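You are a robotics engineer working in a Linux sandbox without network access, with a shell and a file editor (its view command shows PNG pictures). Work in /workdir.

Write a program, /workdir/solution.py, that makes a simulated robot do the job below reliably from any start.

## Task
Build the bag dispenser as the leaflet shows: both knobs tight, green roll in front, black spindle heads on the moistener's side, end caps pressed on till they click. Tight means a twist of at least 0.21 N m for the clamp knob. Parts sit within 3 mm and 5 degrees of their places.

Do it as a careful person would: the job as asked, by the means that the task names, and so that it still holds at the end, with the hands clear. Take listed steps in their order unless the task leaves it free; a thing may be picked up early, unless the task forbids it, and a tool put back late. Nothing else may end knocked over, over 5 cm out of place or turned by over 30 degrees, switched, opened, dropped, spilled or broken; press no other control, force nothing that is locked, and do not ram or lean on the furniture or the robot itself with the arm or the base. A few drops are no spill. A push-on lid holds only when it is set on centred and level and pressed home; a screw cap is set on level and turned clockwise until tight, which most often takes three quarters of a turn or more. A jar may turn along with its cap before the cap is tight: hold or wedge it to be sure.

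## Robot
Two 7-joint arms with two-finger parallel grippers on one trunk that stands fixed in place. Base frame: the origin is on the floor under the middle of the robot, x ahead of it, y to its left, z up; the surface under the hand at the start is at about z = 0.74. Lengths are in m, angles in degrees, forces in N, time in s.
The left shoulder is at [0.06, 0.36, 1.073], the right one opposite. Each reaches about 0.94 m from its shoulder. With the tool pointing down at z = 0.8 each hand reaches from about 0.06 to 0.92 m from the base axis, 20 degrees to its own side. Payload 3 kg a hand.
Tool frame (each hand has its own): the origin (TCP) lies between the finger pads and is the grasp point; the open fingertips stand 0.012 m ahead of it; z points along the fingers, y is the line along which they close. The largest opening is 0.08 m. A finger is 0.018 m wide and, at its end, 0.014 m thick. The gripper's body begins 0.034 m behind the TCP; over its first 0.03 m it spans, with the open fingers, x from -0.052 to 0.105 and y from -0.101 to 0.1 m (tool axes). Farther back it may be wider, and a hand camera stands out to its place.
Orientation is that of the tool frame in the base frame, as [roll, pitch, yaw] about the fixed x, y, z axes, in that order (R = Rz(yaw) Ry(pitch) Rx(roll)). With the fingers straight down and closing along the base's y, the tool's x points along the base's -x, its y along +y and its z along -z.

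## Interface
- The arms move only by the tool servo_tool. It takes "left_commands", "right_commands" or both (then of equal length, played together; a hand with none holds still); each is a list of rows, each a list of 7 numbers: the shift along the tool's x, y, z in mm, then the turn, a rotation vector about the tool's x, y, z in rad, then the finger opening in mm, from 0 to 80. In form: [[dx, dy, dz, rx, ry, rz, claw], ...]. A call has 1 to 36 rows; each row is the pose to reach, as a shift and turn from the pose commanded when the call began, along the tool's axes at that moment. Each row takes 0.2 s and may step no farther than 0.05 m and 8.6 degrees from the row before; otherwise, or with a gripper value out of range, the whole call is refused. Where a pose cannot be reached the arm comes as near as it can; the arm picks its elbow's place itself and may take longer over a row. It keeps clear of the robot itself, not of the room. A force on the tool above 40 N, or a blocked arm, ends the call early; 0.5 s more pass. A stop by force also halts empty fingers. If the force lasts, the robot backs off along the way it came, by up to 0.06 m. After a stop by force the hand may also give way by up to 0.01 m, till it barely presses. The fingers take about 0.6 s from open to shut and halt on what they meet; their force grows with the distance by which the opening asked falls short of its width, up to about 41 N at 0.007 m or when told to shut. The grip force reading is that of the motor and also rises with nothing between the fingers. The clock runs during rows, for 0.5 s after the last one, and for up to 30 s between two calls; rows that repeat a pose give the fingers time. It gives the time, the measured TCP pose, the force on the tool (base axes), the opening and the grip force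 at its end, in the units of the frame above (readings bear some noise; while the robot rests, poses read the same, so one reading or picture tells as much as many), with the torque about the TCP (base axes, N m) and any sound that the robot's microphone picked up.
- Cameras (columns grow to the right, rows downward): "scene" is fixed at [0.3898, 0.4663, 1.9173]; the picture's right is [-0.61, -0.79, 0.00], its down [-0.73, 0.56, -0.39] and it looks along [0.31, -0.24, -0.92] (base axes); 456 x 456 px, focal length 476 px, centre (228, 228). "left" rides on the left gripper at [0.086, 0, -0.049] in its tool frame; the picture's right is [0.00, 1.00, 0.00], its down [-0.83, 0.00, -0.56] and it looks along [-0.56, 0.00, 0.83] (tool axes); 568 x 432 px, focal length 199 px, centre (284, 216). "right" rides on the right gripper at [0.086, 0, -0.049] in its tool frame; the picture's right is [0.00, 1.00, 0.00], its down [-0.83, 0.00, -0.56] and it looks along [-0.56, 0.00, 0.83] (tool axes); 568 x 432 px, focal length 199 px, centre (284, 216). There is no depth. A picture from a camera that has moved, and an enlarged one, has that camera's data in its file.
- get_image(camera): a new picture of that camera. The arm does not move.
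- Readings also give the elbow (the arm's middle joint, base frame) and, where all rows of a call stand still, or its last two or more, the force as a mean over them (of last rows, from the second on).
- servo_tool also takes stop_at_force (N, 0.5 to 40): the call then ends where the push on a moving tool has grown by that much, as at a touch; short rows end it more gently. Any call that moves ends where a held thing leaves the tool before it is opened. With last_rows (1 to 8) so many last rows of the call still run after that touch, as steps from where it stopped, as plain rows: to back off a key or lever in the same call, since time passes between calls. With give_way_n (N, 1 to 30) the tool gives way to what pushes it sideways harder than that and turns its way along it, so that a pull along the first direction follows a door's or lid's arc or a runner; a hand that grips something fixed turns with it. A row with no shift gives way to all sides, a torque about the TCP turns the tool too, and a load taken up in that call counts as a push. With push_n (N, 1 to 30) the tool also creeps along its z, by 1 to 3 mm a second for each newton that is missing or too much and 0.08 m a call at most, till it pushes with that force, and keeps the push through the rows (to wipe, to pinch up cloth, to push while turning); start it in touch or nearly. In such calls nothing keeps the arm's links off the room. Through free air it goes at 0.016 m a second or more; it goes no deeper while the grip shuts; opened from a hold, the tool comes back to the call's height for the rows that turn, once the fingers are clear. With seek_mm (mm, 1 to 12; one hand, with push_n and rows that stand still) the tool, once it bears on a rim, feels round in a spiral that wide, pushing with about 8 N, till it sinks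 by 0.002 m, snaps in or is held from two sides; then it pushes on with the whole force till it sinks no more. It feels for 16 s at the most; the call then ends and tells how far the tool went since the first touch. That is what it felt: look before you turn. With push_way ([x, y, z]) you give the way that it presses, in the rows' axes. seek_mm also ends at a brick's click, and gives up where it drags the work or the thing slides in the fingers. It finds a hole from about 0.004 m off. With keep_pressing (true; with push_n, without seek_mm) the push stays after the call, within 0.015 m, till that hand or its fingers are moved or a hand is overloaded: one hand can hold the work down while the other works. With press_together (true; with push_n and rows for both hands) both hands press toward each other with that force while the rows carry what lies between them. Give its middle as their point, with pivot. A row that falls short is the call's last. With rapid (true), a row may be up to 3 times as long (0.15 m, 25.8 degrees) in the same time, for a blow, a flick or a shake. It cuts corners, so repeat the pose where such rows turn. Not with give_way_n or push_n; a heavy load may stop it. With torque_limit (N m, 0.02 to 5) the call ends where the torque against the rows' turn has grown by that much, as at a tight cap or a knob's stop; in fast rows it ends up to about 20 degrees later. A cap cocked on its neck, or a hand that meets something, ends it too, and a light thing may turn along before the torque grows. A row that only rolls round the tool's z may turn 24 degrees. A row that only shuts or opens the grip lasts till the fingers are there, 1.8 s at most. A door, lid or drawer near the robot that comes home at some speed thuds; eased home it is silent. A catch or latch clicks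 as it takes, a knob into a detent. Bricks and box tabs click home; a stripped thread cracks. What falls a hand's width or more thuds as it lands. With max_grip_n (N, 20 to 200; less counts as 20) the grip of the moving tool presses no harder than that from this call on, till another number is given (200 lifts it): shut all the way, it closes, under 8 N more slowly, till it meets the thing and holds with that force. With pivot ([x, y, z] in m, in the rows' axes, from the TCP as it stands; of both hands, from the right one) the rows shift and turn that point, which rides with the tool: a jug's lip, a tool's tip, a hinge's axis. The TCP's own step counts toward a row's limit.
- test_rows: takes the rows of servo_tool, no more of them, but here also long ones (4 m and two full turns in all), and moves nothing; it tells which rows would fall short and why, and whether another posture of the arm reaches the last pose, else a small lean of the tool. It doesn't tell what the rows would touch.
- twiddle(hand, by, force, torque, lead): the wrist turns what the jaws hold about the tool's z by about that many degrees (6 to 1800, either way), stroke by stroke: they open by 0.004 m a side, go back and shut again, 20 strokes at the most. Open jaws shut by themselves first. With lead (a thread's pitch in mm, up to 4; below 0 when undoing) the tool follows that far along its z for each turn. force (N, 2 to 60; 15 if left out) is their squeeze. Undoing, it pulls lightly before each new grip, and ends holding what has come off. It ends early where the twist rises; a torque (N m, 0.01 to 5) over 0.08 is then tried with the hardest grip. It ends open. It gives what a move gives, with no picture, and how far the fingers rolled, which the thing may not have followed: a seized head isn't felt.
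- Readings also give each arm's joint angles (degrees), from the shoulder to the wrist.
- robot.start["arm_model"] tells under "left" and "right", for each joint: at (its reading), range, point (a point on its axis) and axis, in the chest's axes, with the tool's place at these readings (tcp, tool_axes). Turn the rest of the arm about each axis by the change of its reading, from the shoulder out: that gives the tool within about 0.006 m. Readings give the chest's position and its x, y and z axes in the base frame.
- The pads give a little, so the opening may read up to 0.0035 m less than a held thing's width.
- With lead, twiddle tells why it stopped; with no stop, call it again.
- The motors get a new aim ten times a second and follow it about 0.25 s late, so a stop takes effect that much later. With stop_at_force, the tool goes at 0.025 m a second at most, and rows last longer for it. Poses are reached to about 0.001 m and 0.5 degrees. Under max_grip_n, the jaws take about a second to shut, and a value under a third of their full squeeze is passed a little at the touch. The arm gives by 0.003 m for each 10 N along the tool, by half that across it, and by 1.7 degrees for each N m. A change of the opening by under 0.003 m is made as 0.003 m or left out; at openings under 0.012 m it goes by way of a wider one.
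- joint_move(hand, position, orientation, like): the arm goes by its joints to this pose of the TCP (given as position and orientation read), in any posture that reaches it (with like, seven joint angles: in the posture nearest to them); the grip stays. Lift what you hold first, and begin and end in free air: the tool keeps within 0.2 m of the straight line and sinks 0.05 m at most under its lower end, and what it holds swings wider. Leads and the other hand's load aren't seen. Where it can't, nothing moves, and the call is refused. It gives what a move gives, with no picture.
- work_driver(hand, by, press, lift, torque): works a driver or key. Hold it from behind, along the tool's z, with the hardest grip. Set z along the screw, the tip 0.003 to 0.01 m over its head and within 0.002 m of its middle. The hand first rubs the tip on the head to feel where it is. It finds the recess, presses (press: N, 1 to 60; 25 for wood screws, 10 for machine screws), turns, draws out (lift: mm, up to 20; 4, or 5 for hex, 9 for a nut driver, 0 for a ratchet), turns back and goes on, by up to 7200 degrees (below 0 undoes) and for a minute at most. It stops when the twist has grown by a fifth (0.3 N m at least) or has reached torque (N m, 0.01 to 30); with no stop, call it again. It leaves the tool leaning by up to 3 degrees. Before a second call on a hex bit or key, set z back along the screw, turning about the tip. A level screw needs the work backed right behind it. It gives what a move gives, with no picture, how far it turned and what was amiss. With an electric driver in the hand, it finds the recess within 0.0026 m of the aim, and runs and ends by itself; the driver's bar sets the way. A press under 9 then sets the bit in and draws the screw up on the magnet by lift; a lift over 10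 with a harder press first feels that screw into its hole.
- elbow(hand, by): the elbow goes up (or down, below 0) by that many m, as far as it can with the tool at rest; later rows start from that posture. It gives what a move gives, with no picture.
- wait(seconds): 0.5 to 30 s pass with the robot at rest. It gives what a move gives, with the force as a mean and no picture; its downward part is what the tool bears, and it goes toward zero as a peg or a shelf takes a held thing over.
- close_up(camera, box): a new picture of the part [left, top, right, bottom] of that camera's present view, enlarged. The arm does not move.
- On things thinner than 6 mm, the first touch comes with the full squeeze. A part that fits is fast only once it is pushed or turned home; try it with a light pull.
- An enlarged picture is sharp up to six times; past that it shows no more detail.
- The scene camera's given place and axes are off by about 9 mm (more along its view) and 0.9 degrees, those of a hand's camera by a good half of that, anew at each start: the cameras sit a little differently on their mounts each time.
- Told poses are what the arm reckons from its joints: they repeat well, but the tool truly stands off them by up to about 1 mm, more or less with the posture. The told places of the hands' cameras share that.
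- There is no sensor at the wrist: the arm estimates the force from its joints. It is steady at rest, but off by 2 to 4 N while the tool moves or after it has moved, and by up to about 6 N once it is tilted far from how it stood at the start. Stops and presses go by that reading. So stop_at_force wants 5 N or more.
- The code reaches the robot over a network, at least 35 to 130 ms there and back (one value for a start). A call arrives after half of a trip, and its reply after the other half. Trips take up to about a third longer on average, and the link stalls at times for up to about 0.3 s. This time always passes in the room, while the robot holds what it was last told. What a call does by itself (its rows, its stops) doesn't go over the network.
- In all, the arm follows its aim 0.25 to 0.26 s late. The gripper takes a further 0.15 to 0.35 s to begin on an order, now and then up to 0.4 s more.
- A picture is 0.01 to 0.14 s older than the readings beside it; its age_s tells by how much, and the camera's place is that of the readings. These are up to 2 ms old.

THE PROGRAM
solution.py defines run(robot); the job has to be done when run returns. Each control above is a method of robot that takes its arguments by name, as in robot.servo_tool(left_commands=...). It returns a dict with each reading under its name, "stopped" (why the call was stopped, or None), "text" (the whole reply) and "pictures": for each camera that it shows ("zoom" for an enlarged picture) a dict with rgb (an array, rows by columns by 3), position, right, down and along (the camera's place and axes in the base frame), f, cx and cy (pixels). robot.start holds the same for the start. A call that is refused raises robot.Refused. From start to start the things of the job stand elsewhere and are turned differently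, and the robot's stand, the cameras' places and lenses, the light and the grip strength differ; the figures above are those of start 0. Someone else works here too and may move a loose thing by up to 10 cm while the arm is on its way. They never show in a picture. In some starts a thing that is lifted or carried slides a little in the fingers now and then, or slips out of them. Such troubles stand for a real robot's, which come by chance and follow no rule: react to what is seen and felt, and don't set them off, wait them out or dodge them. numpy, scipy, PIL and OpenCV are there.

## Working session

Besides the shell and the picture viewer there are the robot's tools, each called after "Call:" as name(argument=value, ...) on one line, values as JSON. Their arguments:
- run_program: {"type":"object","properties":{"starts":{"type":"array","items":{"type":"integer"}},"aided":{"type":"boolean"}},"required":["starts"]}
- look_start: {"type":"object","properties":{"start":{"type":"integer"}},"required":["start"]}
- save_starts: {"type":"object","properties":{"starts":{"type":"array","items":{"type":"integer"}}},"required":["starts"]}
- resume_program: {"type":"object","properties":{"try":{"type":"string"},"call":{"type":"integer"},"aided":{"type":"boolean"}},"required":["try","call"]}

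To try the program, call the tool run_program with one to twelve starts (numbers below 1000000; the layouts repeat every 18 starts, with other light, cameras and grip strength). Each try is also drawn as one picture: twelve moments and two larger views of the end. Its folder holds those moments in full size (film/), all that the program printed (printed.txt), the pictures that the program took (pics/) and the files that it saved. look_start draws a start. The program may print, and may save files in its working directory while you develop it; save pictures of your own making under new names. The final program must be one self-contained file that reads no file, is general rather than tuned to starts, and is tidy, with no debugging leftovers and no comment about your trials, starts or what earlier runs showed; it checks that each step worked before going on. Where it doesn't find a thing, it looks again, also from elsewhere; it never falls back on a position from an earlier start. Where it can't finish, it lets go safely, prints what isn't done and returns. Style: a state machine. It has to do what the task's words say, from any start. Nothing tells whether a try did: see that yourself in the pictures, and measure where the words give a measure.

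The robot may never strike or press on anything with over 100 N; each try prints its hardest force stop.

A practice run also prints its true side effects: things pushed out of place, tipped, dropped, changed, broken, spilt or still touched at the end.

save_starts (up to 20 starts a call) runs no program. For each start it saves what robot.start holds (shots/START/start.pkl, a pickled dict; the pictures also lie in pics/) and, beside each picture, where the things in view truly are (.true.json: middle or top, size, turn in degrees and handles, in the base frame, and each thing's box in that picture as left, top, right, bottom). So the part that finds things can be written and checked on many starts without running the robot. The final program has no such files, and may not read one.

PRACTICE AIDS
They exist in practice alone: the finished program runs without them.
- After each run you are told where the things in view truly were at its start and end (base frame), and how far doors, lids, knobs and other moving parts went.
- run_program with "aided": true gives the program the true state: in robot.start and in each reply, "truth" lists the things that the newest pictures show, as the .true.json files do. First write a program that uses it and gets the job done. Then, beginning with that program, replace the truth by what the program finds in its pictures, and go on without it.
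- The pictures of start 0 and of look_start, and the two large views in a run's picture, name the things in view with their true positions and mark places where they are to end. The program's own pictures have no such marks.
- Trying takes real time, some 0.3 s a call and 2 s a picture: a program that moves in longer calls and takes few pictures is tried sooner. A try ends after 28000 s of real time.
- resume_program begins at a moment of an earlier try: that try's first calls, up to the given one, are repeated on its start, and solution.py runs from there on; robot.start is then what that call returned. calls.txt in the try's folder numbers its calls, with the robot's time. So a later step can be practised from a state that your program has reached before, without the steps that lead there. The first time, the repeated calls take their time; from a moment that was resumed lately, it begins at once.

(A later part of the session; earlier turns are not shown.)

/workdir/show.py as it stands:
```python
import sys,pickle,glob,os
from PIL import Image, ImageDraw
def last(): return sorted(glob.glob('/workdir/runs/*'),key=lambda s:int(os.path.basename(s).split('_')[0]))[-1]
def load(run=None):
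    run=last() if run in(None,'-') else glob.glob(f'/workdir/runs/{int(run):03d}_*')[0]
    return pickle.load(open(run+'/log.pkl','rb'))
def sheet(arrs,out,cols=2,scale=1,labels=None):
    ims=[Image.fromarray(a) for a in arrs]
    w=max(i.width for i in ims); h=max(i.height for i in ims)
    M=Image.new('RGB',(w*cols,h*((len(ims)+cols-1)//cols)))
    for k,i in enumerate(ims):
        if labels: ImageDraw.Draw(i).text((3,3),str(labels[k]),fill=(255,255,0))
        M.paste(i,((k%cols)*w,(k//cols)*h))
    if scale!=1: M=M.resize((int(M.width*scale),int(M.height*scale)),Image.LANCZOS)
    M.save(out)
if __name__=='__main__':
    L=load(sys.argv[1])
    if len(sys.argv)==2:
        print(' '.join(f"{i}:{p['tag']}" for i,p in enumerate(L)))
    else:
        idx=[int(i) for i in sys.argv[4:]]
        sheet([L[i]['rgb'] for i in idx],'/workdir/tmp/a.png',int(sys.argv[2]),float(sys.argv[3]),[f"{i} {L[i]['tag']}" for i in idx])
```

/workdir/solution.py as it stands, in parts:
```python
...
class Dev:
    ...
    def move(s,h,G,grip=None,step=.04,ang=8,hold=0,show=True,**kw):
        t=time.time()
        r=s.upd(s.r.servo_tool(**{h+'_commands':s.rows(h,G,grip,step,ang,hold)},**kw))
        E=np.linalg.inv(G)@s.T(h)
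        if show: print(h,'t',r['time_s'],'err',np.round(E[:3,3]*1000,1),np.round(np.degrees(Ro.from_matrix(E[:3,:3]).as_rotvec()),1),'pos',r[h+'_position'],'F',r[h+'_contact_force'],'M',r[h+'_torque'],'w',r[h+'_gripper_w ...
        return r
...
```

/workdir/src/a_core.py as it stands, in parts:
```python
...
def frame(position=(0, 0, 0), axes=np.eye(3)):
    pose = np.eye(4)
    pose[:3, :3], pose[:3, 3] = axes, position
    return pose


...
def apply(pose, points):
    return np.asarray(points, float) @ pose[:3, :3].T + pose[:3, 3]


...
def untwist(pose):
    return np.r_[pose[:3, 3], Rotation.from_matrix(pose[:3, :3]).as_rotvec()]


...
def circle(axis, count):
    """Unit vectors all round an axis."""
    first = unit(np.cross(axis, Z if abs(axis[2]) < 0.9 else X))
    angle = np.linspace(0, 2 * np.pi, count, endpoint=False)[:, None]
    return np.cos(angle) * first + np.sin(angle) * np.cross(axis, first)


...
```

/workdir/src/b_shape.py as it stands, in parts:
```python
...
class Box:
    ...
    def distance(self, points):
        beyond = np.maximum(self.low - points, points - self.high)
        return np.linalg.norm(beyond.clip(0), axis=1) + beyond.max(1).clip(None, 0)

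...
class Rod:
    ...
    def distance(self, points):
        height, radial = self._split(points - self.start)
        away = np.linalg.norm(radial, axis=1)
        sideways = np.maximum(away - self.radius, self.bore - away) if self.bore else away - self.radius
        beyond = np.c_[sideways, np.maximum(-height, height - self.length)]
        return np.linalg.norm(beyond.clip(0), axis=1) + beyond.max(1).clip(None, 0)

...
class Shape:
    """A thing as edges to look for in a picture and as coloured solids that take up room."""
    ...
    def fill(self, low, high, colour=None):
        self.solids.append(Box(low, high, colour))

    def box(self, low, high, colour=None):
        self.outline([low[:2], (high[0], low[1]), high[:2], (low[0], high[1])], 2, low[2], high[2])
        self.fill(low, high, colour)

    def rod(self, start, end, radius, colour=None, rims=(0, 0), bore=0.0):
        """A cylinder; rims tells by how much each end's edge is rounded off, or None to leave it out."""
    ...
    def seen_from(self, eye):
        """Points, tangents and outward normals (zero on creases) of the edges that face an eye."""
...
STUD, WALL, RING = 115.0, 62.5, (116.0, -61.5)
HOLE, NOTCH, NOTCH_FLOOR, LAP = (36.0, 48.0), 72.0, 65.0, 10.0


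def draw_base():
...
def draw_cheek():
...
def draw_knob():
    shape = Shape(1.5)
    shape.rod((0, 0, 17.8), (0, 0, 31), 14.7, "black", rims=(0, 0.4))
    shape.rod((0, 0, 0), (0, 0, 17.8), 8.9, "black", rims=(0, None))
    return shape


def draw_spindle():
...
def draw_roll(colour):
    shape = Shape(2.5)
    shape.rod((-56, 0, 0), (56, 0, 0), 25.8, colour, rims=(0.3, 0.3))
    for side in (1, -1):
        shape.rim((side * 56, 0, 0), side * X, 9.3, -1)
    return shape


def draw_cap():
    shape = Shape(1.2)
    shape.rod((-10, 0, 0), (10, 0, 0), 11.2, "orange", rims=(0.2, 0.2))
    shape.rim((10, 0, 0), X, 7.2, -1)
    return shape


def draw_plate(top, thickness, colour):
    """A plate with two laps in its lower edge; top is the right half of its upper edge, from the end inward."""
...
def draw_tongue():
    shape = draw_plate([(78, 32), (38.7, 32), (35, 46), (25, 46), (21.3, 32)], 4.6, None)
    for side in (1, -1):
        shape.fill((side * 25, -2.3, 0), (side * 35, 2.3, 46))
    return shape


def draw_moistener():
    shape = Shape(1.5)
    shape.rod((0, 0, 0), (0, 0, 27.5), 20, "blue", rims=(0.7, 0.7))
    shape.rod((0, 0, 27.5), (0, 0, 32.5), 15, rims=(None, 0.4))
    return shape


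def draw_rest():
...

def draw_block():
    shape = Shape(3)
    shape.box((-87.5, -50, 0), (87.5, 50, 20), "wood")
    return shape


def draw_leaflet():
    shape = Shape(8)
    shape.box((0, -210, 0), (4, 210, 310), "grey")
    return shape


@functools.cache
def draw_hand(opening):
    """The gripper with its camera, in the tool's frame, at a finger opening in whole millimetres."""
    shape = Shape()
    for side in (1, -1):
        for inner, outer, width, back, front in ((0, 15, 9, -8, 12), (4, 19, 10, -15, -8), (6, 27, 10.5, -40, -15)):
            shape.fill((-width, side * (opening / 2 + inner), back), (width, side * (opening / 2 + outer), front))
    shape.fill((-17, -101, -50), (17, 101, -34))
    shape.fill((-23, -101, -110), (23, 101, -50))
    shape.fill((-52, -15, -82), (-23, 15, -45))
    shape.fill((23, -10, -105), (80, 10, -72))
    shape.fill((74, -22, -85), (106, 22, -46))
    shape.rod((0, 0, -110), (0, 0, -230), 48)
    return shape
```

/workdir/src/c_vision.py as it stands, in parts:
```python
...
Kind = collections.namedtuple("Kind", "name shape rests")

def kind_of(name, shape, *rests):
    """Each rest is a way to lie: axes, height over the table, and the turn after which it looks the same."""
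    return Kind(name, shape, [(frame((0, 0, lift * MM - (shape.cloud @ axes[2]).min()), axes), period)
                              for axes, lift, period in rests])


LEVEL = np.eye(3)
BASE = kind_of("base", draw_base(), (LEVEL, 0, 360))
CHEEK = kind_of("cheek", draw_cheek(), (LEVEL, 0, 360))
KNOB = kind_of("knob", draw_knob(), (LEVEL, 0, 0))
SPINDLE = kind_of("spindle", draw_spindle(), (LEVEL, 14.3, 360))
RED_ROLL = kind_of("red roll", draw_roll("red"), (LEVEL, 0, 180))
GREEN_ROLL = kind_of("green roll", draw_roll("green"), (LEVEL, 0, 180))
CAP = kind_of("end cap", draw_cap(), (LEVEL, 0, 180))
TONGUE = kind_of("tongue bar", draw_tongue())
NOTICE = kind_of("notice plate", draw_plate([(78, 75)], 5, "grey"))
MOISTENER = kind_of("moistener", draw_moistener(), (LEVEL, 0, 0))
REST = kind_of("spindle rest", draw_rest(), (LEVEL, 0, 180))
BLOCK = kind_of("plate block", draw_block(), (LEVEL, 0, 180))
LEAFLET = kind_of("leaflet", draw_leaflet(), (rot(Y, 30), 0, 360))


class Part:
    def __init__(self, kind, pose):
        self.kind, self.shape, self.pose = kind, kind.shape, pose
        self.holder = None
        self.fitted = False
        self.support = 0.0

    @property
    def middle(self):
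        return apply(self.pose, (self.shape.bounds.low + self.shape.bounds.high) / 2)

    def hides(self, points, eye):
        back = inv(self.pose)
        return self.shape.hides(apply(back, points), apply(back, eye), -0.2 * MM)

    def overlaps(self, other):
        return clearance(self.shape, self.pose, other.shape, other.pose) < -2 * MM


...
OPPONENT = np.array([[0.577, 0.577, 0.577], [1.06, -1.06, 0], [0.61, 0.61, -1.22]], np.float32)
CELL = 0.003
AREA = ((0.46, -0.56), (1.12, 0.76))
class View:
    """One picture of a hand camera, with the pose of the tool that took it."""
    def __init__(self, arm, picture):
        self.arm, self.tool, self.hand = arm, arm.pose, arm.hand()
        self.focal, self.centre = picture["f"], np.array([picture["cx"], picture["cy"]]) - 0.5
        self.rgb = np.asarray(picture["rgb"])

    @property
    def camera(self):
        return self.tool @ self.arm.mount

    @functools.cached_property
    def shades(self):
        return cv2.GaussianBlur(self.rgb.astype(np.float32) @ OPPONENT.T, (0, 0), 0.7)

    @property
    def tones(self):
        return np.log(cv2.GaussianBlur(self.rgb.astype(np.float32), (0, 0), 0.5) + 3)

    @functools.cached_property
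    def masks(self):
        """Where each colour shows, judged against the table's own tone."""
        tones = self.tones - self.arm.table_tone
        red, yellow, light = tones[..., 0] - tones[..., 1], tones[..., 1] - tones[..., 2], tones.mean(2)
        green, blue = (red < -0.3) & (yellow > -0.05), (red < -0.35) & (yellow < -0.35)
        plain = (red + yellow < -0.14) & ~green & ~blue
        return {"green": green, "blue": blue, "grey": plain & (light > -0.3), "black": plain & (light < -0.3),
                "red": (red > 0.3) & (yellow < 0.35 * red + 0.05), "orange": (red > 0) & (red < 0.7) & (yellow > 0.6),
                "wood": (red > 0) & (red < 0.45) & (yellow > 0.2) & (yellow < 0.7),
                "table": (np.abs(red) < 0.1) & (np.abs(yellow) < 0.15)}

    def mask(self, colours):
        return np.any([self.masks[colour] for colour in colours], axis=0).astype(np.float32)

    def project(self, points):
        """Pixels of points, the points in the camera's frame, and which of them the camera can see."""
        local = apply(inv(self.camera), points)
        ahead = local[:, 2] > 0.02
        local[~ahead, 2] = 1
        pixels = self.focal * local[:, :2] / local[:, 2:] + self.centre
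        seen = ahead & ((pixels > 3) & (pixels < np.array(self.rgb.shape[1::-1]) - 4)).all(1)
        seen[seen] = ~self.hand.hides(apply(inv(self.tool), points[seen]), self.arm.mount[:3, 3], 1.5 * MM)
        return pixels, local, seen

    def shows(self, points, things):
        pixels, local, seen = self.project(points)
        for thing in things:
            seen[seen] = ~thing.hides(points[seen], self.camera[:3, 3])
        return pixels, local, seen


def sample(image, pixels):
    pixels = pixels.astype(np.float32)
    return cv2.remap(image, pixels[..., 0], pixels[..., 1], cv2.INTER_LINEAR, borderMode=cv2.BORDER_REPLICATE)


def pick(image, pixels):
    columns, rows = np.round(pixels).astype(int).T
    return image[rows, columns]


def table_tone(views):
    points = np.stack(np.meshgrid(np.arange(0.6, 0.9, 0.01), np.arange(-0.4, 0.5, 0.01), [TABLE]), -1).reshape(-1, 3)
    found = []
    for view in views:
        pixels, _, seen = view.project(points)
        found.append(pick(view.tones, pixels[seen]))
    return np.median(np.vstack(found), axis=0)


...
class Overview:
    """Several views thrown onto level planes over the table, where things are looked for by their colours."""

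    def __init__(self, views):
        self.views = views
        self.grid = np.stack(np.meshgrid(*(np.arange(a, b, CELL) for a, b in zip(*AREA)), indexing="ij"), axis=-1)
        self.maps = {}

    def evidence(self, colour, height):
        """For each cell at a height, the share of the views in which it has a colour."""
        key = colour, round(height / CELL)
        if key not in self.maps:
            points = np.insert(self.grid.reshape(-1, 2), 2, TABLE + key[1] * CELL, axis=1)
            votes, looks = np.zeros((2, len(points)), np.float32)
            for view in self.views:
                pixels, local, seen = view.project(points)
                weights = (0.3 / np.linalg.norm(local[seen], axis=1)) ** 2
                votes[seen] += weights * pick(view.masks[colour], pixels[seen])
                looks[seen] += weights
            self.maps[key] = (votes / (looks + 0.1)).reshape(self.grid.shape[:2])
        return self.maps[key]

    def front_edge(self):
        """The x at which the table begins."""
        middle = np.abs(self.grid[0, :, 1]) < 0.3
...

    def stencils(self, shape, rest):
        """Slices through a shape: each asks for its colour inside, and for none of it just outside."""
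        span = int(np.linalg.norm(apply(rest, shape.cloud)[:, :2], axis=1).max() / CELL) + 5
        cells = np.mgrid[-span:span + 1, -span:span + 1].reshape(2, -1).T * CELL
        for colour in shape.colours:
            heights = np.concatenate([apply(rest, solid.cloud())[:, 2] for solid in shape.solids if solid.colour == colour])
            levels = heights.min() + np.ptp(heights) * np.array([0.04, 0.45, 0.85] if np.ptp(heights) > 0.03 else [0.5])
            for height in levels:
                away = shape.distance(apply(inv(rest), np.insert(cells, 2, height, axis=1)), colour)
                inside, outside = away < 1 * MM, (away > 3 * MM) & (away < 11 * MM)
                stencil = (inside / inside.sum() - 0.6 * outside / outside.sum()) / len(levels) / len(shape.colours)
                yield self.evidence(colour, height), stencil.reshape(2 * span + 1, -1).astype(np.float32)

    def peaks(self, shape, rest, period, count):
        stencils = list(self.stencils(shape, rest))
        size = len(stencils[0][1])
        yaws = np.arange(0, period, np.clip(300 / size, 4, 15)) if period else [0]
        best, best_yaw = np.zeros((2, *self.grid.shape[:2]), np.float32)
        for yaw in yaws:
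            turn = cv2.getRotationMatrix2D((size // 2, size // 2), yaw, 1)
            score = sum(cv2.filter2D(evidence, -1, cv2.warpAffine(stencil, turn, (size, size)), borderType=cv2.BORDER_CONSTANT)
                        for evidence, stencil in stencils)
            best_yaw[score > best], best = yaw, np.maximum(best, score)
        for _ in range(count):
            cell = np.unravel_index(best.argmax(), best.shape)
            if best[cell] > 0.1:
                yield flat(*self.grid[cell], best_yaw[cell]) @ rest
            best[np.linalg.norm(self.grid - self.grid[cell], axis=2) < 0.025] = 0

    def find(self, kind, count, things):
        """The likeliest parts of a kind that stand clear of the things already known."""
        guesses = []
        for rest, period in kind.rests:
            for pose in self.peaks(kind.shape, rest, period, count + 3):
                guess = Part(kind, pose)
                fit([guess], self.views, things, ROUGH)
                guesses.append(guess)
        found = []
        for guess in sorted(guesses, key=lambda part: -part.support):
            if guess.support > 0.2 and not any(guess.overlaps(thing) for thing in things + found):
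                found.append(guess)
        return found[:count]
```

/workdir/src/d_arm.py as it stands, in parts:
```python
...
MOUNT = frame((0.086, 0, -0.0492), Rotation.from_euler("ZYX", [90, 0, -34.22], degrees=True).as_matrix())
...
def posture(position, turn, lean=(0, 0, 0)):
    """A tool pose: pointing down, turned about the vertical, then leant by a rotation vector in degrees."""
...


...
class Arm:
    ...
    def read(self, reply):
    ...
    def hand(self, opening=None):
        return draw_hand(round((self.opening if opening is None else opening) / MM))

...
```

```bash
cd /workdir; mkdir -p dev; cat > src/e_world.py <<'E'


# ---------------------------------------------------------------- the table and what stands on it

STOCK = ((BASE, 1), (LEAFLET, 1), (BLOCK, 1), (REST, 1), (CHEEK, 2), (RED_ROLL, 1), (GREEN_ROLL, 1),
         (MOISTENER, 1), (SPINDLE, 2), (KNOB, 2), (CAP, 2))
SURVEY = ((0.66, 0.46, 0), (0.74, 0.38, 140), (0.72, 0.20, 20), (0.66, 0.06, 75))
SURVEY_MIDDLE, SURVEY_HEIGHT = 0.1, 0.98


class World:
    def __init__(self, robot):
        self.left, self.right = self.arms = [Arm(robot, name) for name in HANDS]
        self.left.other, self.right.other = self.right, self.left
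        self.things = []
        self.edge = None

    def all_of(self, kind):
        return [thing for thing in self.things if thing.kind is kind]

    def the(self, kind):
        return self.all_of(kind)[0]

    def park(self, arm):
        goal = posture((0.48, 0.52 * arm.side, 1.03), 0)
        if gap(arm.pose, goal)[0] > 0.02:
            arm.move(goal)

    def tour(self, shift=0.0):
        """Pictures of the whole table from both hands."""
        views = []
        for arm in (self.right, self.left):
            self.park(arm.other)
            for x, aside, turn in SURVEY:
                arm.move(posture((x - shift, SURVEY_MIDDLE + arm.side * (aside + shift), SURVEY_HEIGHT), -turn * arm.side))
                views.append(arm.look())
        return views

    def take_stock(self, views):
        for arm in self.arms:
            arm.table_tone = table_tone([view for view in views if view.arm is arm])
        found = Overview(views).find(BASE, 1, [])
        fit(found, views, [], (8, 6, 5, 4, 3, 2, 2), arms=self.arms)
        overview = Overview(views)
        self.edge, self.things = overview.front_edge(), []
        for kind, count in STOCK:
            self.things += overview.find(kind, count, self.things)
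        fit([thing for thing in self.things if thing.kind is not LEAFLET], views, self.things, (3, 2, 1.5, 1.5), arms=self.arms)
E
cat > dev/hooks.py <<'E'


# ================= DEV HOOKS =================
import pickle, os, time as _time
np.set_printoptions(suppress=True, precision=2, linewidth=200)
DEV = dict(world=None, n=0, calls=0, t=0)
KINDS = {k.name: k for k in list(globals().values()) if isinstance(k, Kind)}
def P(T):
    return f"{np.round(T[:3,3]*1000,1)} {np.round(Rotation.from_matrix(T[:3,:3]).as_euler('xyz',degrees=True),1)}"
def D(T):
    v = untwist(T); return f"{np.round(v[:3]*1000,2)} {np.round(np.degrees(v[3:]),2)}"
def log(*a): print(f"[{DEV['calls']} {DEV['t']:.0f}s v{DEV['n']}]", *a, flush=True)
_look = Arm.look
def look(self, *a, **k):
    v = _look(self, *a, **k); DEV['calls'] += 1
    os.makedirs('v', exist_ok=True); w = DEV['world']
    pickle.dump(dict(rgb=v.rgb, f=v.focal, c=v.centre, tool=v.tool, name=self.name, opening=self.opening, mount=self.mount, tone=self.table_tone,
                     things=[(t.kind.name, t.pose, t.holder and t.holder.name) for t in w.things] if w else []), open(f"v/{DEV['n']:03d}.pkl", 'wb'))
    v.id = DEV['n']; DEV['n'] += 1
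    return v
Arm.look = look
_call = Arm.call
def call(self, control, **k):
    r = _call(self, control, **k); DEV['calls'] += 1; DEV['t'] = r['time_s']
    opts = {a: b for a, b in k.items() if 'commands' not in a}
    if r['stopped'] or r.get('sound') or opts or DEV.get('verbose'):
        log('   ', self.name, control, opts, P(self.pose), 'F', self.force, 'M', self.torque, 'w', round(self.opening*1000,1), r[self.name+'_finger_force'], '|', r['stopped'], {a: b for a, b in r.items() if a not in DEV['keys'] and 'joints allow' not in a})
    return r
Arm.call = call
_winit = World.__init__
def winit(self, robot):
    _winit(self, robot); DEV['world'] = self; DEV['keys'] = set(robot.start) | {'truth'}
World.__init__ = winit
def report(w):
    for t in w.things: print('   ', t.kind.name, np.round(t.middle*1000,1), P(t.pose), round(t.support,2))
    for a in w.arms: print('   ', a.name, D(inv(MOUNT) @ a.mount))
    print('    edge', w.edge)
E
cat > dev/m_survey.py <<'E'
def run(robot):
    w = World(robot); views = w.tour(); t=_time.process_time()
    w.take_stock(views); report(w); print(_time.process_time()-t)
E
cat > build.py <<'E'
import sys,glob
s=''.join(open(f).read() for f in sorted(glob.glob('/workdir/src/*.py')))
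if len(sys.argv)>1:
    s+=open('/workdir/dev/hooks.py').read()
    if len(sys.argv)>2: s+='\n'+'\n'.join(sys.argv[2:])+'\n'
    s+=open(f'/workdir/dev/m_{sys.argv[1]}.py').read()
compile(s,'solution.py','exec');open('/workdir/solution.py','w').write(s);print(len(s.splitlines()),'lines')
E
cat > off.py <<'E'
# offline helpers: exec the sources, load logged views
import glob,os,sys,pickle,json,types
exec(''.join(open(f).read() for f in sorted(glob.glob('/workdir/src/*.py'))))
exec(open('/workdir/dev/hooks.py').read())
from show import sheet
def rundir(r):
    if r in(None,'-'):return sorted(glob.glob('/workdir/runs/*'),key=lambda s:int(os.path.basename(s).split('_')[0]))[-1]
    return glob.glob(f'/workdir/runs/{int(r):03d}_*')[0]
def fake(start=0):
    rb=types.SimpleNamespace(start=pickle.load(open(f'/workdir/shots/{start}/start.pkl','rb')));return World(rb)
def views(r,ids,w=None,restore=True):
    w=w or fake();out=[]
    for i in ids:
        d=pickle.load(open(f'{rundir(r)}/v/{i:03d}.pkl','rb'));a=getattr(w,d['name']);a.pose=d['tool'];a.opening=d['opening']
        if restore:
            a.mount=d['mount'];a.table_tone=d['tone'];w.things=[Part(KINDS[n],p) for n,p,h in d['things']]
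            for t,(n,p,h) in zip(w.things,d['things']):t.holder=h and getattr(w,h)
        v=View(a,dict(rgb=d['rgb'],f=d['f'],cx=d['c'][0]+.5,cy=d['c'][1]+.5));v.id=i;out.append(v)
    return w,out
def draw(v,things,r=10):
    im=v.rgb.copy()
    for t in things:
        p=apply(t.pose,t.shape.seen_from(apply(inv(t.pose),v.camera[:3,3]))[0]);px,_,ok=v.shows(p,things)
        for u in px[ok]:cv2.circle(im,(int(u[0]*16),int(u[1]*16)),r,(255,0,255),-1,cv2.LINE_AA,4)
    return im
def over(vs,things,cols=2,scale=1,out='/workdir/tmp/a.png'):sheet([draw(v,things) for v in vs],out,cols,scale,[v.id for v in vs])
def truth(s):
    T={}
    for c in ['scene','left','right']:
        for t in json.load(open(f'/workdir/shots/{s%18}/pics/000_{c}.true.json'))['things']:T[(t['name'],tuple(t['centre']))]=t
    return list(T.values())
if __name__=='__main__':
    # off.py RUN cols scale [raw] ids..  : logged views with the model as it stood when each was taken
    raw='raw' in sys.argv;ids=[int(a) for a in sys.argv[4:] if a!='raw'];ims=[]
    for i in ids:
        w,(v,)=views(sys.argv[1],[i]);ims.append(v.rgb if raw else draw(v,w.things))
    sheet(ims,'/workdir/tmp/a.png',int(sys.argv[2]),float(sys.argv[3]),ids)
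E
python3 build.py survey; python3 -c "import off"
```

```text
891 lines
```

Call:
run_program(starts=[0])

```text
start 0: the program ran to its end; ended at 38 s after 18 calls; force stops 0; side effects: none; picture: runs/011_start0/film.png
truly, at the start (base frame, m): dispenser base middle [0.756, 0.109, 0.754], turned -5.0 degrees; dispenser cheek middle [0.857, -0.126, 0.782], turned -49.0 degrees; dispenser cheek middle [0.913, 0.34, 0.782], turned 88.0 degrees; green produce roll middle [0.632, 0.389, 0.765], turned -177.0 degrees; roll spindle middle [0.664, -0.306, 0.766], turned -178.0 degrees; red produce roll middle [0.717, 0.39, 0.765], turned -164.0 degrees; roll spindle middle [0.724, -0.306, 0.766], turned -178.0 degrees; tongue bar middle [0.9, 0.507, 0.771], turned -102.0 degrees; notice plate middle [0.954, 0.496, 0.785], turned -102.0 degrees; finger moistener middle [0.816, -0.339, 0.756], turned -91.0 degrees; clamp knob middle [0.651, -0.091, 0.755], turned -1.0 degrees; clamp knob middle [0.704, -0.175, 0.755], turned -112.0 degrees; end cap middle [0.601, 0.556, 0.751], turned -156.0 degrees; end cap middle [0.823, 0.528, 0.751], turned -178.0 degrees; spindle rest middle [0.694, -0.294, 0.754], turned -90.0 degrees
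truly, at the end (base frame, m): dispenser base middle [0.756, 0.109, 0.754], turned -5.0 degrees; dispenser cheek middle [0.857, -0.126, 0.782], turned -49.0 degrees; dispenser cheek middle [0.913, 0.34, 0.782], turned 88.0 degrees; green produce roll middle [0.632, 0.389, 0.765], turned -177.0 degrees; roll spindle middle [0.664, -0.306, 0.766], turned -178.0 degrees; red produce roll middle [0.717, 0.39, 0.765], turned -164.0 degrees; roll spindle middle [0.724, -0.306, 0.766], turned -178.0 degrees; tongue bar middle [0.9, 0.507, 0.771], turned -102.0 degrees; notice plate middle [0.954, 0.496, 0.785], turned -102.0 degrees; finger moistener middle [0.816, -0.339, 0.756], turned -91.0 degrees; clamp knob middle [0.651, -0.091, 0.755], turned -1.0 degrees; clamp knob middle [0.704, -0.175, 0.755], turned -112.0 degrees; end cap middle [0.601, 0.556, 0.751], turned -156.0 degrees; end cap middle [0.823, 0.528, 0.751], turned -178.0 degrees; bread bag roll middle [0.674, -0.637, 0.762], turned 0.0 degrees; snack bag roll middle [0.674, -0.712, 0.762], turned 0.0 degrees
  return _methods._mean(a, axis=axis, dtype=dtype,
  ret = um.true_divide(
    left [0. 0. 0.] [0. 0. 0.]
    right [0. 0. 0.] [0. 0. 0.]
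    edge 0.46
43.424620209
```

```bash
cd /workdir; python3 - <<'E'
from off import *
w,vs=views('-',range(8))
sheet([v.rgb for v in vs],'tmp/a.png',4,.75)
v=vs[0];print(P(v.tool),P(v.camera),v.focal,v.centre)
pts=np.array([[.7,-.3,.74],[.66,-.36,.74]]);print(v.project(pts))
print([ (s.distance(v.arm.mount[None,:3,3])) for s in v.hand.solids])
E
```

```text
[ 660.4 -360.1  980.3] [179.9   0.  179.9] [ 574.4 -360.  1029.5] [145.8  -0.1  89.9] 198.9 [283.5 215.5]
(array([[321.83, 177.59],
       [283.28, 151.84]]), array([[ 0.06, -0.06,  0.31],
       [-0.  , -0.09,  0.29]]), array([False, False]))
[array([0.1]), array([0.09]), array([0.09]), array([0.1]), array([0.09]), array([0.09]), array([0.07]), array([0.06]), array([0.11]), array([0.02]), array([-0.]), array([0.07])]
```

View /workdir/tmp/a.png

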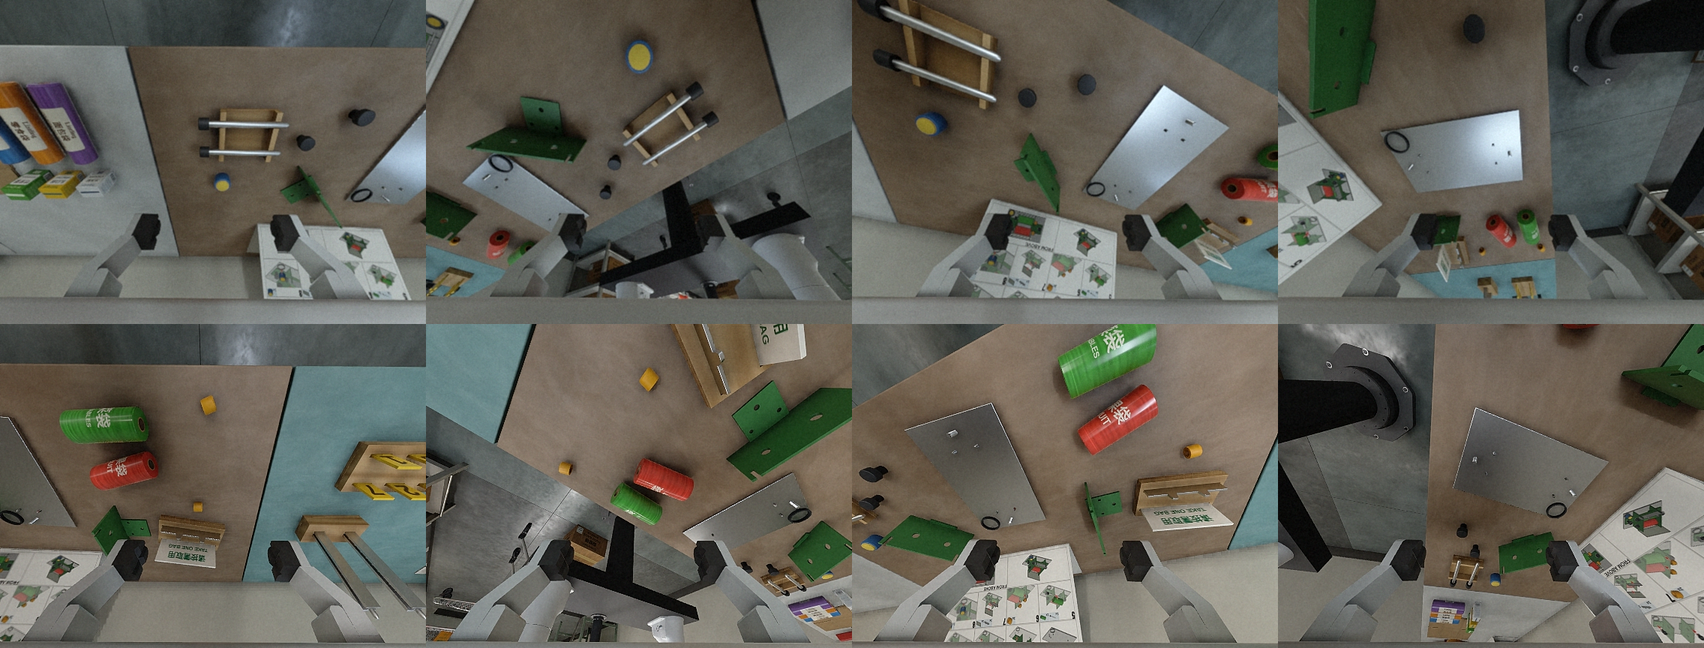

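```bash
cd /workdir; python3 - <<'E'
s=open('src/b_shape.py').read()
s=s.replace('''def draw_hand(opening):
    """The gripper with its camera, in the tool's frame, at a finger opening in whole millimetres."""''','''def draw_hand(opening, with_camera):
    """The gripper in the tool's frame, at a finger opening in whole millimetres."""''')
s=s.replace('''    shape.fill((-52, -15, -82), (-23, 15, -45))
    shape.fill((23, -10, -105), (80, 10, -72))
    shape.fill((74, -22, -85), (106, 22, -46))
    shape.rod((0, 0, -110), (0, 0, -230), 48)
''','''    if with_camera:
        shape.fill((-52, -15, -82), (-23, 15, -45))
        shape.fill((23, -10, -105), (80, 10, -72))
        shape.fill((74, -22, -85), (106, 22, -46))
        shape.rod((0, 0, -110), (0, 0, -230), 48)
''')
open('src/b_shape.py','w').write(s)
s=open('src/d_arm.py').read()
s=s.replace("return draw_hand(round((self.opening if opening is None else opening) / MM))","return draw_hand(round((self.opening if opening is None else opening) / MM), True)")
open('src/d_arm.py','w').write(s)
s=open('src/c_vision.py').read()
s=s.replace("self.arm, self.tool, self.hand = arm, arm.pose, arm.hand()","self.arm, self.tool, self.hand = arm, arm.pose, draw_hand(round(arm.opening / MM), False)")
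i=s.index("    def project(self");j=s.index("def sample(")
s=s[:i]+'''    @functools.cached_property
    def past_hand(self):
        """The pixels that look past the hand."""
        height, width = self.rgb.shape[:2]
        pixels = np.stack(np.meshgrid(np.arange(2, width, 4), np.arange(2, height, 4)), axis=-1)
        far = apply(self.arm.mount, np.insert((pixels.reshape(-1, 2) - self.centre) / self.focal, 2, 1, axis=1))
        blocked = self.hand.hides(far, self.arm.mount[:3, 3], 3 * MM).reshape(pixels.shape[:2])
        return cv2.resize(blocked.astype(np.uint8), (width, height), interpolation=cv2.INTER_NEAREST) == 0

    def project(self, points):
        """Pixels of points, the points in the camera's frame, and which of them lie within the picture."""
        local = apply(inv(self.camera), points)
        ahead = local[:, 2] > 0.02
        local[~ahead, 2] = 1
        pixels = self.focal * local[:, :2] / local[:, 2:] + self.centre
        return pixels, local, ahead & ((pixels > 3) & (pixels < np.array(self.rgb.shape[1::-1]) - 4)).all(1)

    def shows(self, points, things):
        """The same, without the points that the hand or a thing hides."""
        pixels, local, seen = self.project(points)
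        seen[seen] = ~self.hand.hides(apply(inv(self.tool), points[seen]), self.arm.mount[:3, 3], 1.5 * MM)
        for thing in things:
            seen[seen] = ~thing.hides(points[seen], self.camera[:3, 3])
        return pixels, local, seen


'''+s[j:]
s=s.replace("        pixels, _, seen = view.project(points)\n        found.append(pick(view.tones","        pixels, _, seen = view.shows(points, [])\n        found.append(pick(view.tones")
s=s.replace("weights = (0.3 / np.linalg.norm(local[seen], axis=1)) ** 2","weights = pick(view.past_hand, pixels[seen]) * 0.09 / (local[seen] ** 2).sum(1)")
open('src/c_vision.py','w').write(s)
E
cat > t1.py <<'E'
from off import *
import time
NM={'base':'dispenser base','cheek':'dispenser cheek','knob':'clamp knob','spindle':'roll spindle','red roll':'red produce roll','green roll':'green produce roll','moistener':'finger moistener','tongue bar':'tongue bar'}
def check(w,s):
    T=truth(s);out=[]
    for t in w.things:
        c=[np.linalg.norm(np.array(u['centre'][:2])-t.middle[:2]) for u in T if u['name']==NM.get(t.kind.name,t.kind.name)]
        out.append(f"{t.kind.name[:5]} {t.support:.2f}"+(f"/{min(c)*1000:.1f}" if c else ''))
    return ', '.join(out)
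if __name__=='__main__':
  for r in sys.argv[1:]:
    w,vs=views(r,range(8));s=int(rundir(r).split('start')[1]);t=time.time()
    for a in w.arms:a.mount=MOUNT
    w.things=[];w.take_stock(vs);print(r,s,len(w.things),round(time.time()-t),round(w.edge,3),check(w,s),*[D(inv(MOUNT)@a.mount) for a in w.arms])
  over(vs,w.things,4,.75)
E
python3 -m cProfile -s tottime t1.py 11 | head -30
```

```text
11 0 13 26 0.55 base 0.65/0.7, spind 0.38/0.7, cheek 0.73/0.8, cheek 0.68/0.2, red r 0.72/0.4, green 0.74/0.3, moist 0.36/0.2, spind 0.50/1.1, spind 0.48/0.7, knob 0.71/0.8, knob 0.68/0.5, end c 0.70/0.6, end c 0.41/2.0 [ 2.98 -1.8   1.91] [ 0.03  0.14 -0.39] [-1.67 -4.57 -7.61] [-0.14 -0.08 -0.47]
         4117630 function calls (4101979 primitive calls) in 28.513 seconds

   Ordered by: internal time

   ncalls  tottime  percall  cumtime  percall filename:lineno(function)
     1329    9.307    0.007    9.307    0.007 {filter2D}
   179004    3.025    0.000    3.025    0.000 {method 'reduce' of 'numpy.ufunc' objects}
       26    0.923    0.036    3.010    0.116 <string>:622(evidence)
     3576    0.850    0.000    1.708    0.000 <string>:476(project)
     8348    0.840    0.000    0.840    0.000 {remap}
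       28    0.817    0.029    0.817    0.029 {method 'encode' of 'ImagingEncoder' objects}
    24008    0.807    0.000    4.253    0.000 <string>:225(hides)
    43620    0.802    0.000    2.564    0.000 <string>:102(cuts)
    57204    0.792    0.000    0.820    0.000 <string>:40(apply)
     2087    0.772    0.000    2.612    0.001 <string>:521(nearest_edges)
       50    0.718    0.014   13.176    0.264 <string>:563(fit)
    16025    0.413    0.000    1.316    0.000 numeric.py:1556(cross)
     2776    0.360    0.000   11.164    0.004 <string>:539(edge_readings)
     8348    0.350    0.000    1.148    0.000 <string>:527(<genexpr>)
    46303    0.346    0.000    0.346    0.000 {method 'astype' of 'numpy.ndarray' objects}
   104895    0.344    0.000    0.344    0.000 _methods.py:98(_clip)
    96294    0.313    0.000    0.486    0.000 numeric.py:1420(normalize_axis_tuple)
    16800    0.285    0.000    2.188    0.000 <string>:144(flanks)
     3384    0.279    0.000    5.552    0.002 <string>:484(shows)
     5040    0.241    0.000    0.665    0.000 <string>:130(cuts)
    33581    0.236    0.000    0.519    0.000 <string>:36(inv)
    31198    0.235    0.000    0.712    0.000 _linalg.py:2623(norm)
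    23635    0.231    0.000    0.320    0.000 _stride_tricks_impl.py:340(_broadcast_to)
    48132    0.225    0.000    0.812    0.000 numeric.py:1482(moveaxis)
```

View /workdir/tmp/a.png

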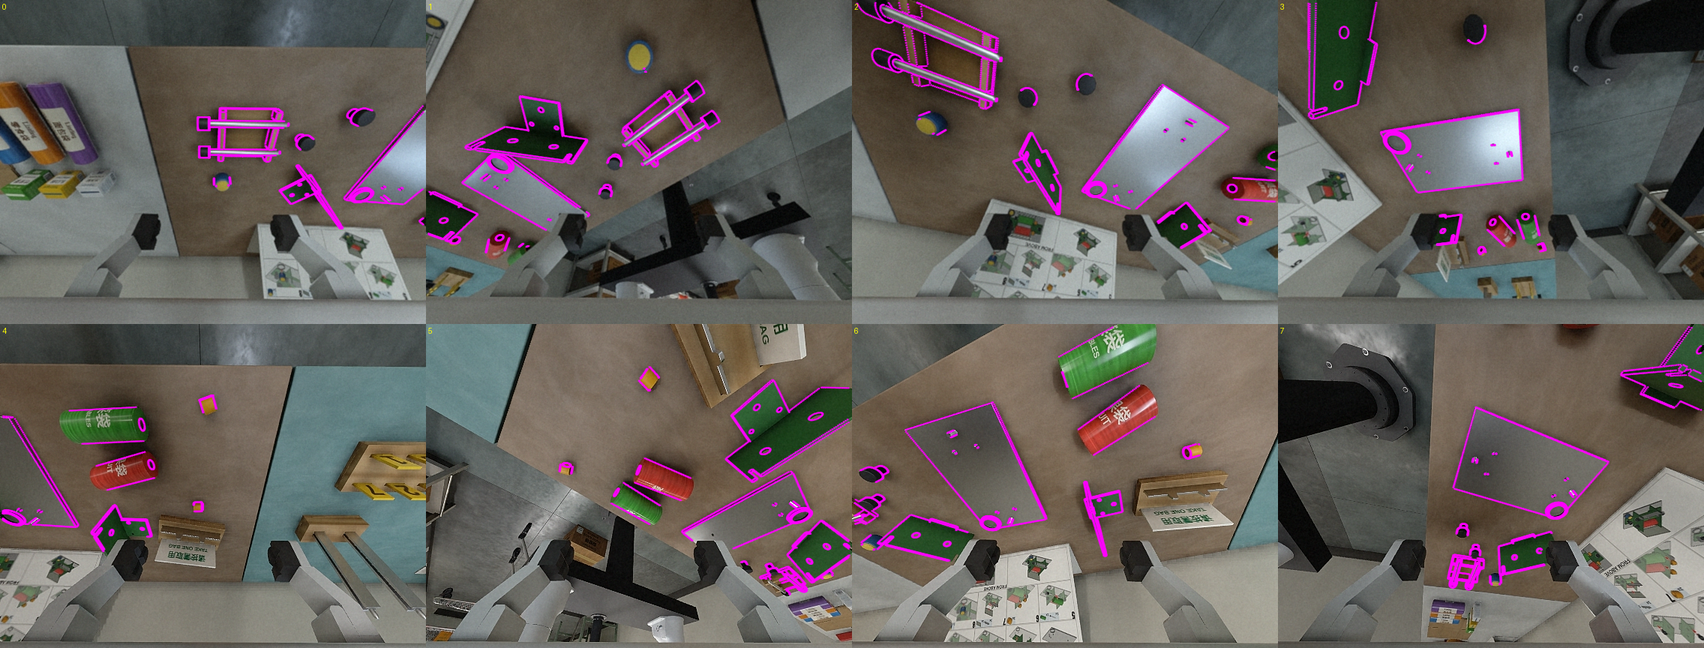

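```bash
cd /workdir; sed -i 's/apply(back, eye), -0.2 \* MM)/apply(back, eye), -0.75 * MM)/' src/c_vision.py; cat >> off.py <<'E'
COL=dict(table=(90,60,40),grey=(220,220,220),black=(60,60,160),wood=(200,170,90),green=(0,200,0),blue=(0,200,255),red=(255,0,0),orange=(255,140,0))
def maskim(v):
    im=np.zeros_like(v.rgb)
    for k,c in COL.items():im[v.masks[k]]=c
    im[~v.past_hand]//=3
    return im
E
python3 - <<'E'
from off import *
w,vs=views(11,range(8))
for a in w.arms:a.table_tone=table_tone([v for v in vs if v.arm is a])
sheet([maskim(v) for v in vs],'tmp/a.png',4,.75)
E
```

```text
(no output)
```

View /workdir/tmp/a.png

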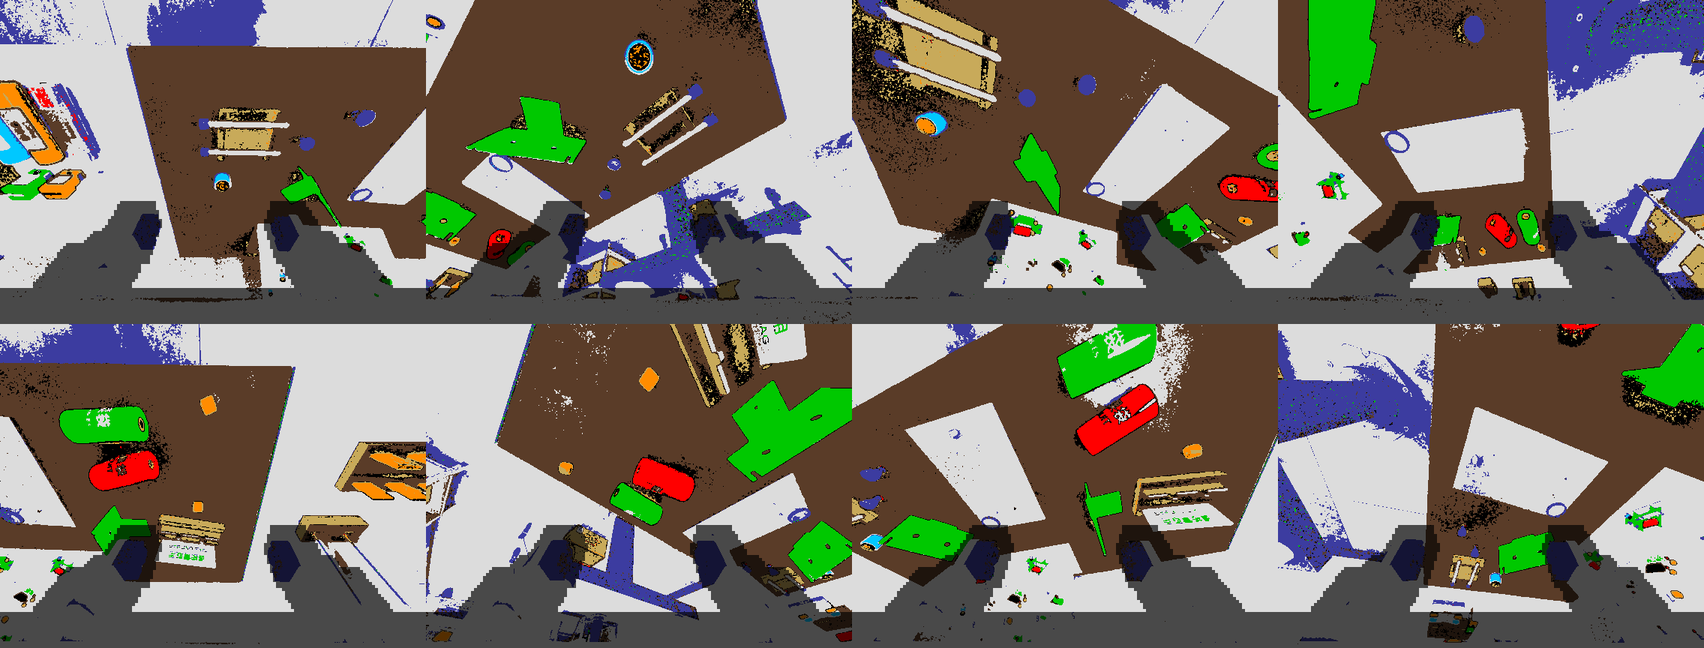

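```bash
cd /workdir; python3 - <<'E'
s=open('src/b_shape.py').read()
s=s.replace('''def draw_block():
    shape = Shape(3)
    shape.box((-87.5, -50, 0), (87.5, 50, 20), "wood")
    return shape
''','''def draw_block(with_notice):
    shape = Shape(3)
    shape.box((-87.5, -50, 0), (87.5, 50, 20), "wood")
    if with_notice:
        shape.box((-78, SLOT - 2.5, 20), (78, SLOT + 2.5, 83), "grey")
    return shape
''')
s=s.replace('''    shape.box((0, -210, 0), (4, 210, 310), "grey")
''','''    shape.box((0, -210, 0), (4, 210, 310))
    shape.fill((0, -210, 0), (4, 210, 30), "grey")
''')
s=s.replace("HOLE, NOTCH, NOTCH_FLOOR, LAP = (36.0, 48.0), 72.0, 65.0, 10.0\n","HOLE, NOTCH, NOTCH_FLOOR, LAP = (36.0, 48.0), 72.0, 65.0, 10.0\nSLOT, SLOT_FLOOR = 28.0, 8.0\n")
open('src/b_shape.py','w').write(s)
s=open('src/c_vision.py').read()
i=s.index("def kind_of");j=s.index("class Part")
s=s[:i]+'''def kind_of(name, shape, *rests):
    """Each rest is a way to lie: axes, height over the table, and the turns about the vertical that are to be tried."""
    return Kind(name, shape, [(frame((0, 0, lift * MM - (shape.cloud @ axes[2]).min()), axes), yaws)
                              for axes, lift, yaws in rests])


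LEVEL = np.eye(3)
ALL_ROUND, HALF_ROUND, NO_TURN = range(0, 360, 6), range(0, 180, 10), (0,)
BASE = kind_of("base", draw_base(), (LEVEL, 0, ALL_ROUND))
CHEEK = kind_of("cheek", draw_cheek(), (LEVEL, 0, ALL_ROUND))
KNOB = kind_of("knob", draw_knob(), (LEVEL, 0, NO_TURN))
SPINDLE = kind_of("spindle", draw_spindle(), (LEVEL, 14.3, ALL_ROUND))
RED_ROLL = kind_of("red roll", draw_roll("red"), (LEVEL, 0, HALF_ROUND))
GREEN_ROLL = kind_of("green roll", draw_roll("green"), (LEVEL, 0, HALF_ROUND))
CAP = kind_of("end cap", draw_cap(), (LEVEL, 0, HALF_ROUND))
TONGUE = kind_of("tongue bar", draw_tongue())
NOTICE = kind_of("notice plate", draw_plate([(78, 75)], 5, "grey"))
MOISTENER = kind_of("moistener", draw_moistener(), (LEVEL, 0, NO_TURN))
REST = kind_of("spindle rest", draw_rest(), (LEVEL, 0, HALF_ROUND))
BLOCK = kind_of("plate block", draw_block(False))
FULL_BLOCK = kind_of("plate block", draw_block(True), (LEVEL, 0, ALL_ROUND))
LEAFLET = kind_of("leaflet", draw_leaflet(), (rot(Y, 30), 0, range(-30, 31, 3)))


'''+s[j:]
s=s.replace("def peaks(self, shape, rest, period, count)","def peaks(self, shape, rest, yaws, count)").replace("        yaws = np.arange(0, period, np.clip(300 / size, 4, 15)) if period else [0]\n","")
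s=s.replace("for rest, period in kind.rests","for rest, yaws in kind.rests").replace("rest, period, count + 3","rest, yaws, count + 2")
s=s.replace("CELL = 0.003","CELL = 0.004")
s=s.replace('''"orange": (red > 0) & (red < 0.7) & (yellow > 0.6),
                "wood": (red > 0) & (red < 0.45) & (yellow > 0.2) & (yellow < 0.7),''','''
                "orange": (red > -0.02) & (red < 0.7) & (yellow > 0.5 - 0.5 * light),
                "wood": (red > -0.08) & (red < 0.45) & (yellow > 0.11) & (yellow < 0.5 - 0.5 * light),''').replace("0.05), \n","0.05),\n")
s=s.replace("        for _ in range(count):\n            cell","        best[self.grid[..., 0] < self.edge] = 0\n        for _ in range(count):\n            cell")
s=s.replace("    def __init__(self, views):\n        self.views = views\n","    def __init__(self, views, edge=None):\n        self.views = views\n").replace("        self.maps = {}\n","        self.maps = {}\n        self.edge = edge or self.front_edge()\n")
s=s.replace("inside, outside = away < 1 * MM, (away > 3 * MM) & (away < 11 * MM)","inside, outside = away < 1.5 * MM, (away > 3 * MM) & (away < 12 * MM)")
open('src/c_vision.py','w').write(s)
s=open('src/e_world.py').read()
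s=s.replace("(BLOCK, 1)","(FULL_BLOCK, 1)").replace("overview.front_edge(), []","overview.edge, []")
open('src/e_world.py','w').write(s)
E
python3 t1.py 11; cat > dev/m_tour.py <<'E'
def run(robot):
    w = World(robot); views = w.tour()
E
python3 build.py tour
```

```text
11 0 14 14 0.552 base 0.65/0.7, leafl 0.74, plate 0.53, spind 0.52/0.7, cheek 0.72/0.8, cheek 0.68/0.2, red r 0.77/0.4, green 0.81/0.5, spind 0.50/1.1, spind 0.48/0.7, knob 0.71/0.3, knob 0.69/0.6, end c 0.81/0.4, end c 0.64/0.7 [ 2.96 -1.78  1.84] [ 0.03  0.14 -0.4 ] [-1.7  -4.62 -7.64] [-0.15 -0.08 -0.47]
908 lines
```

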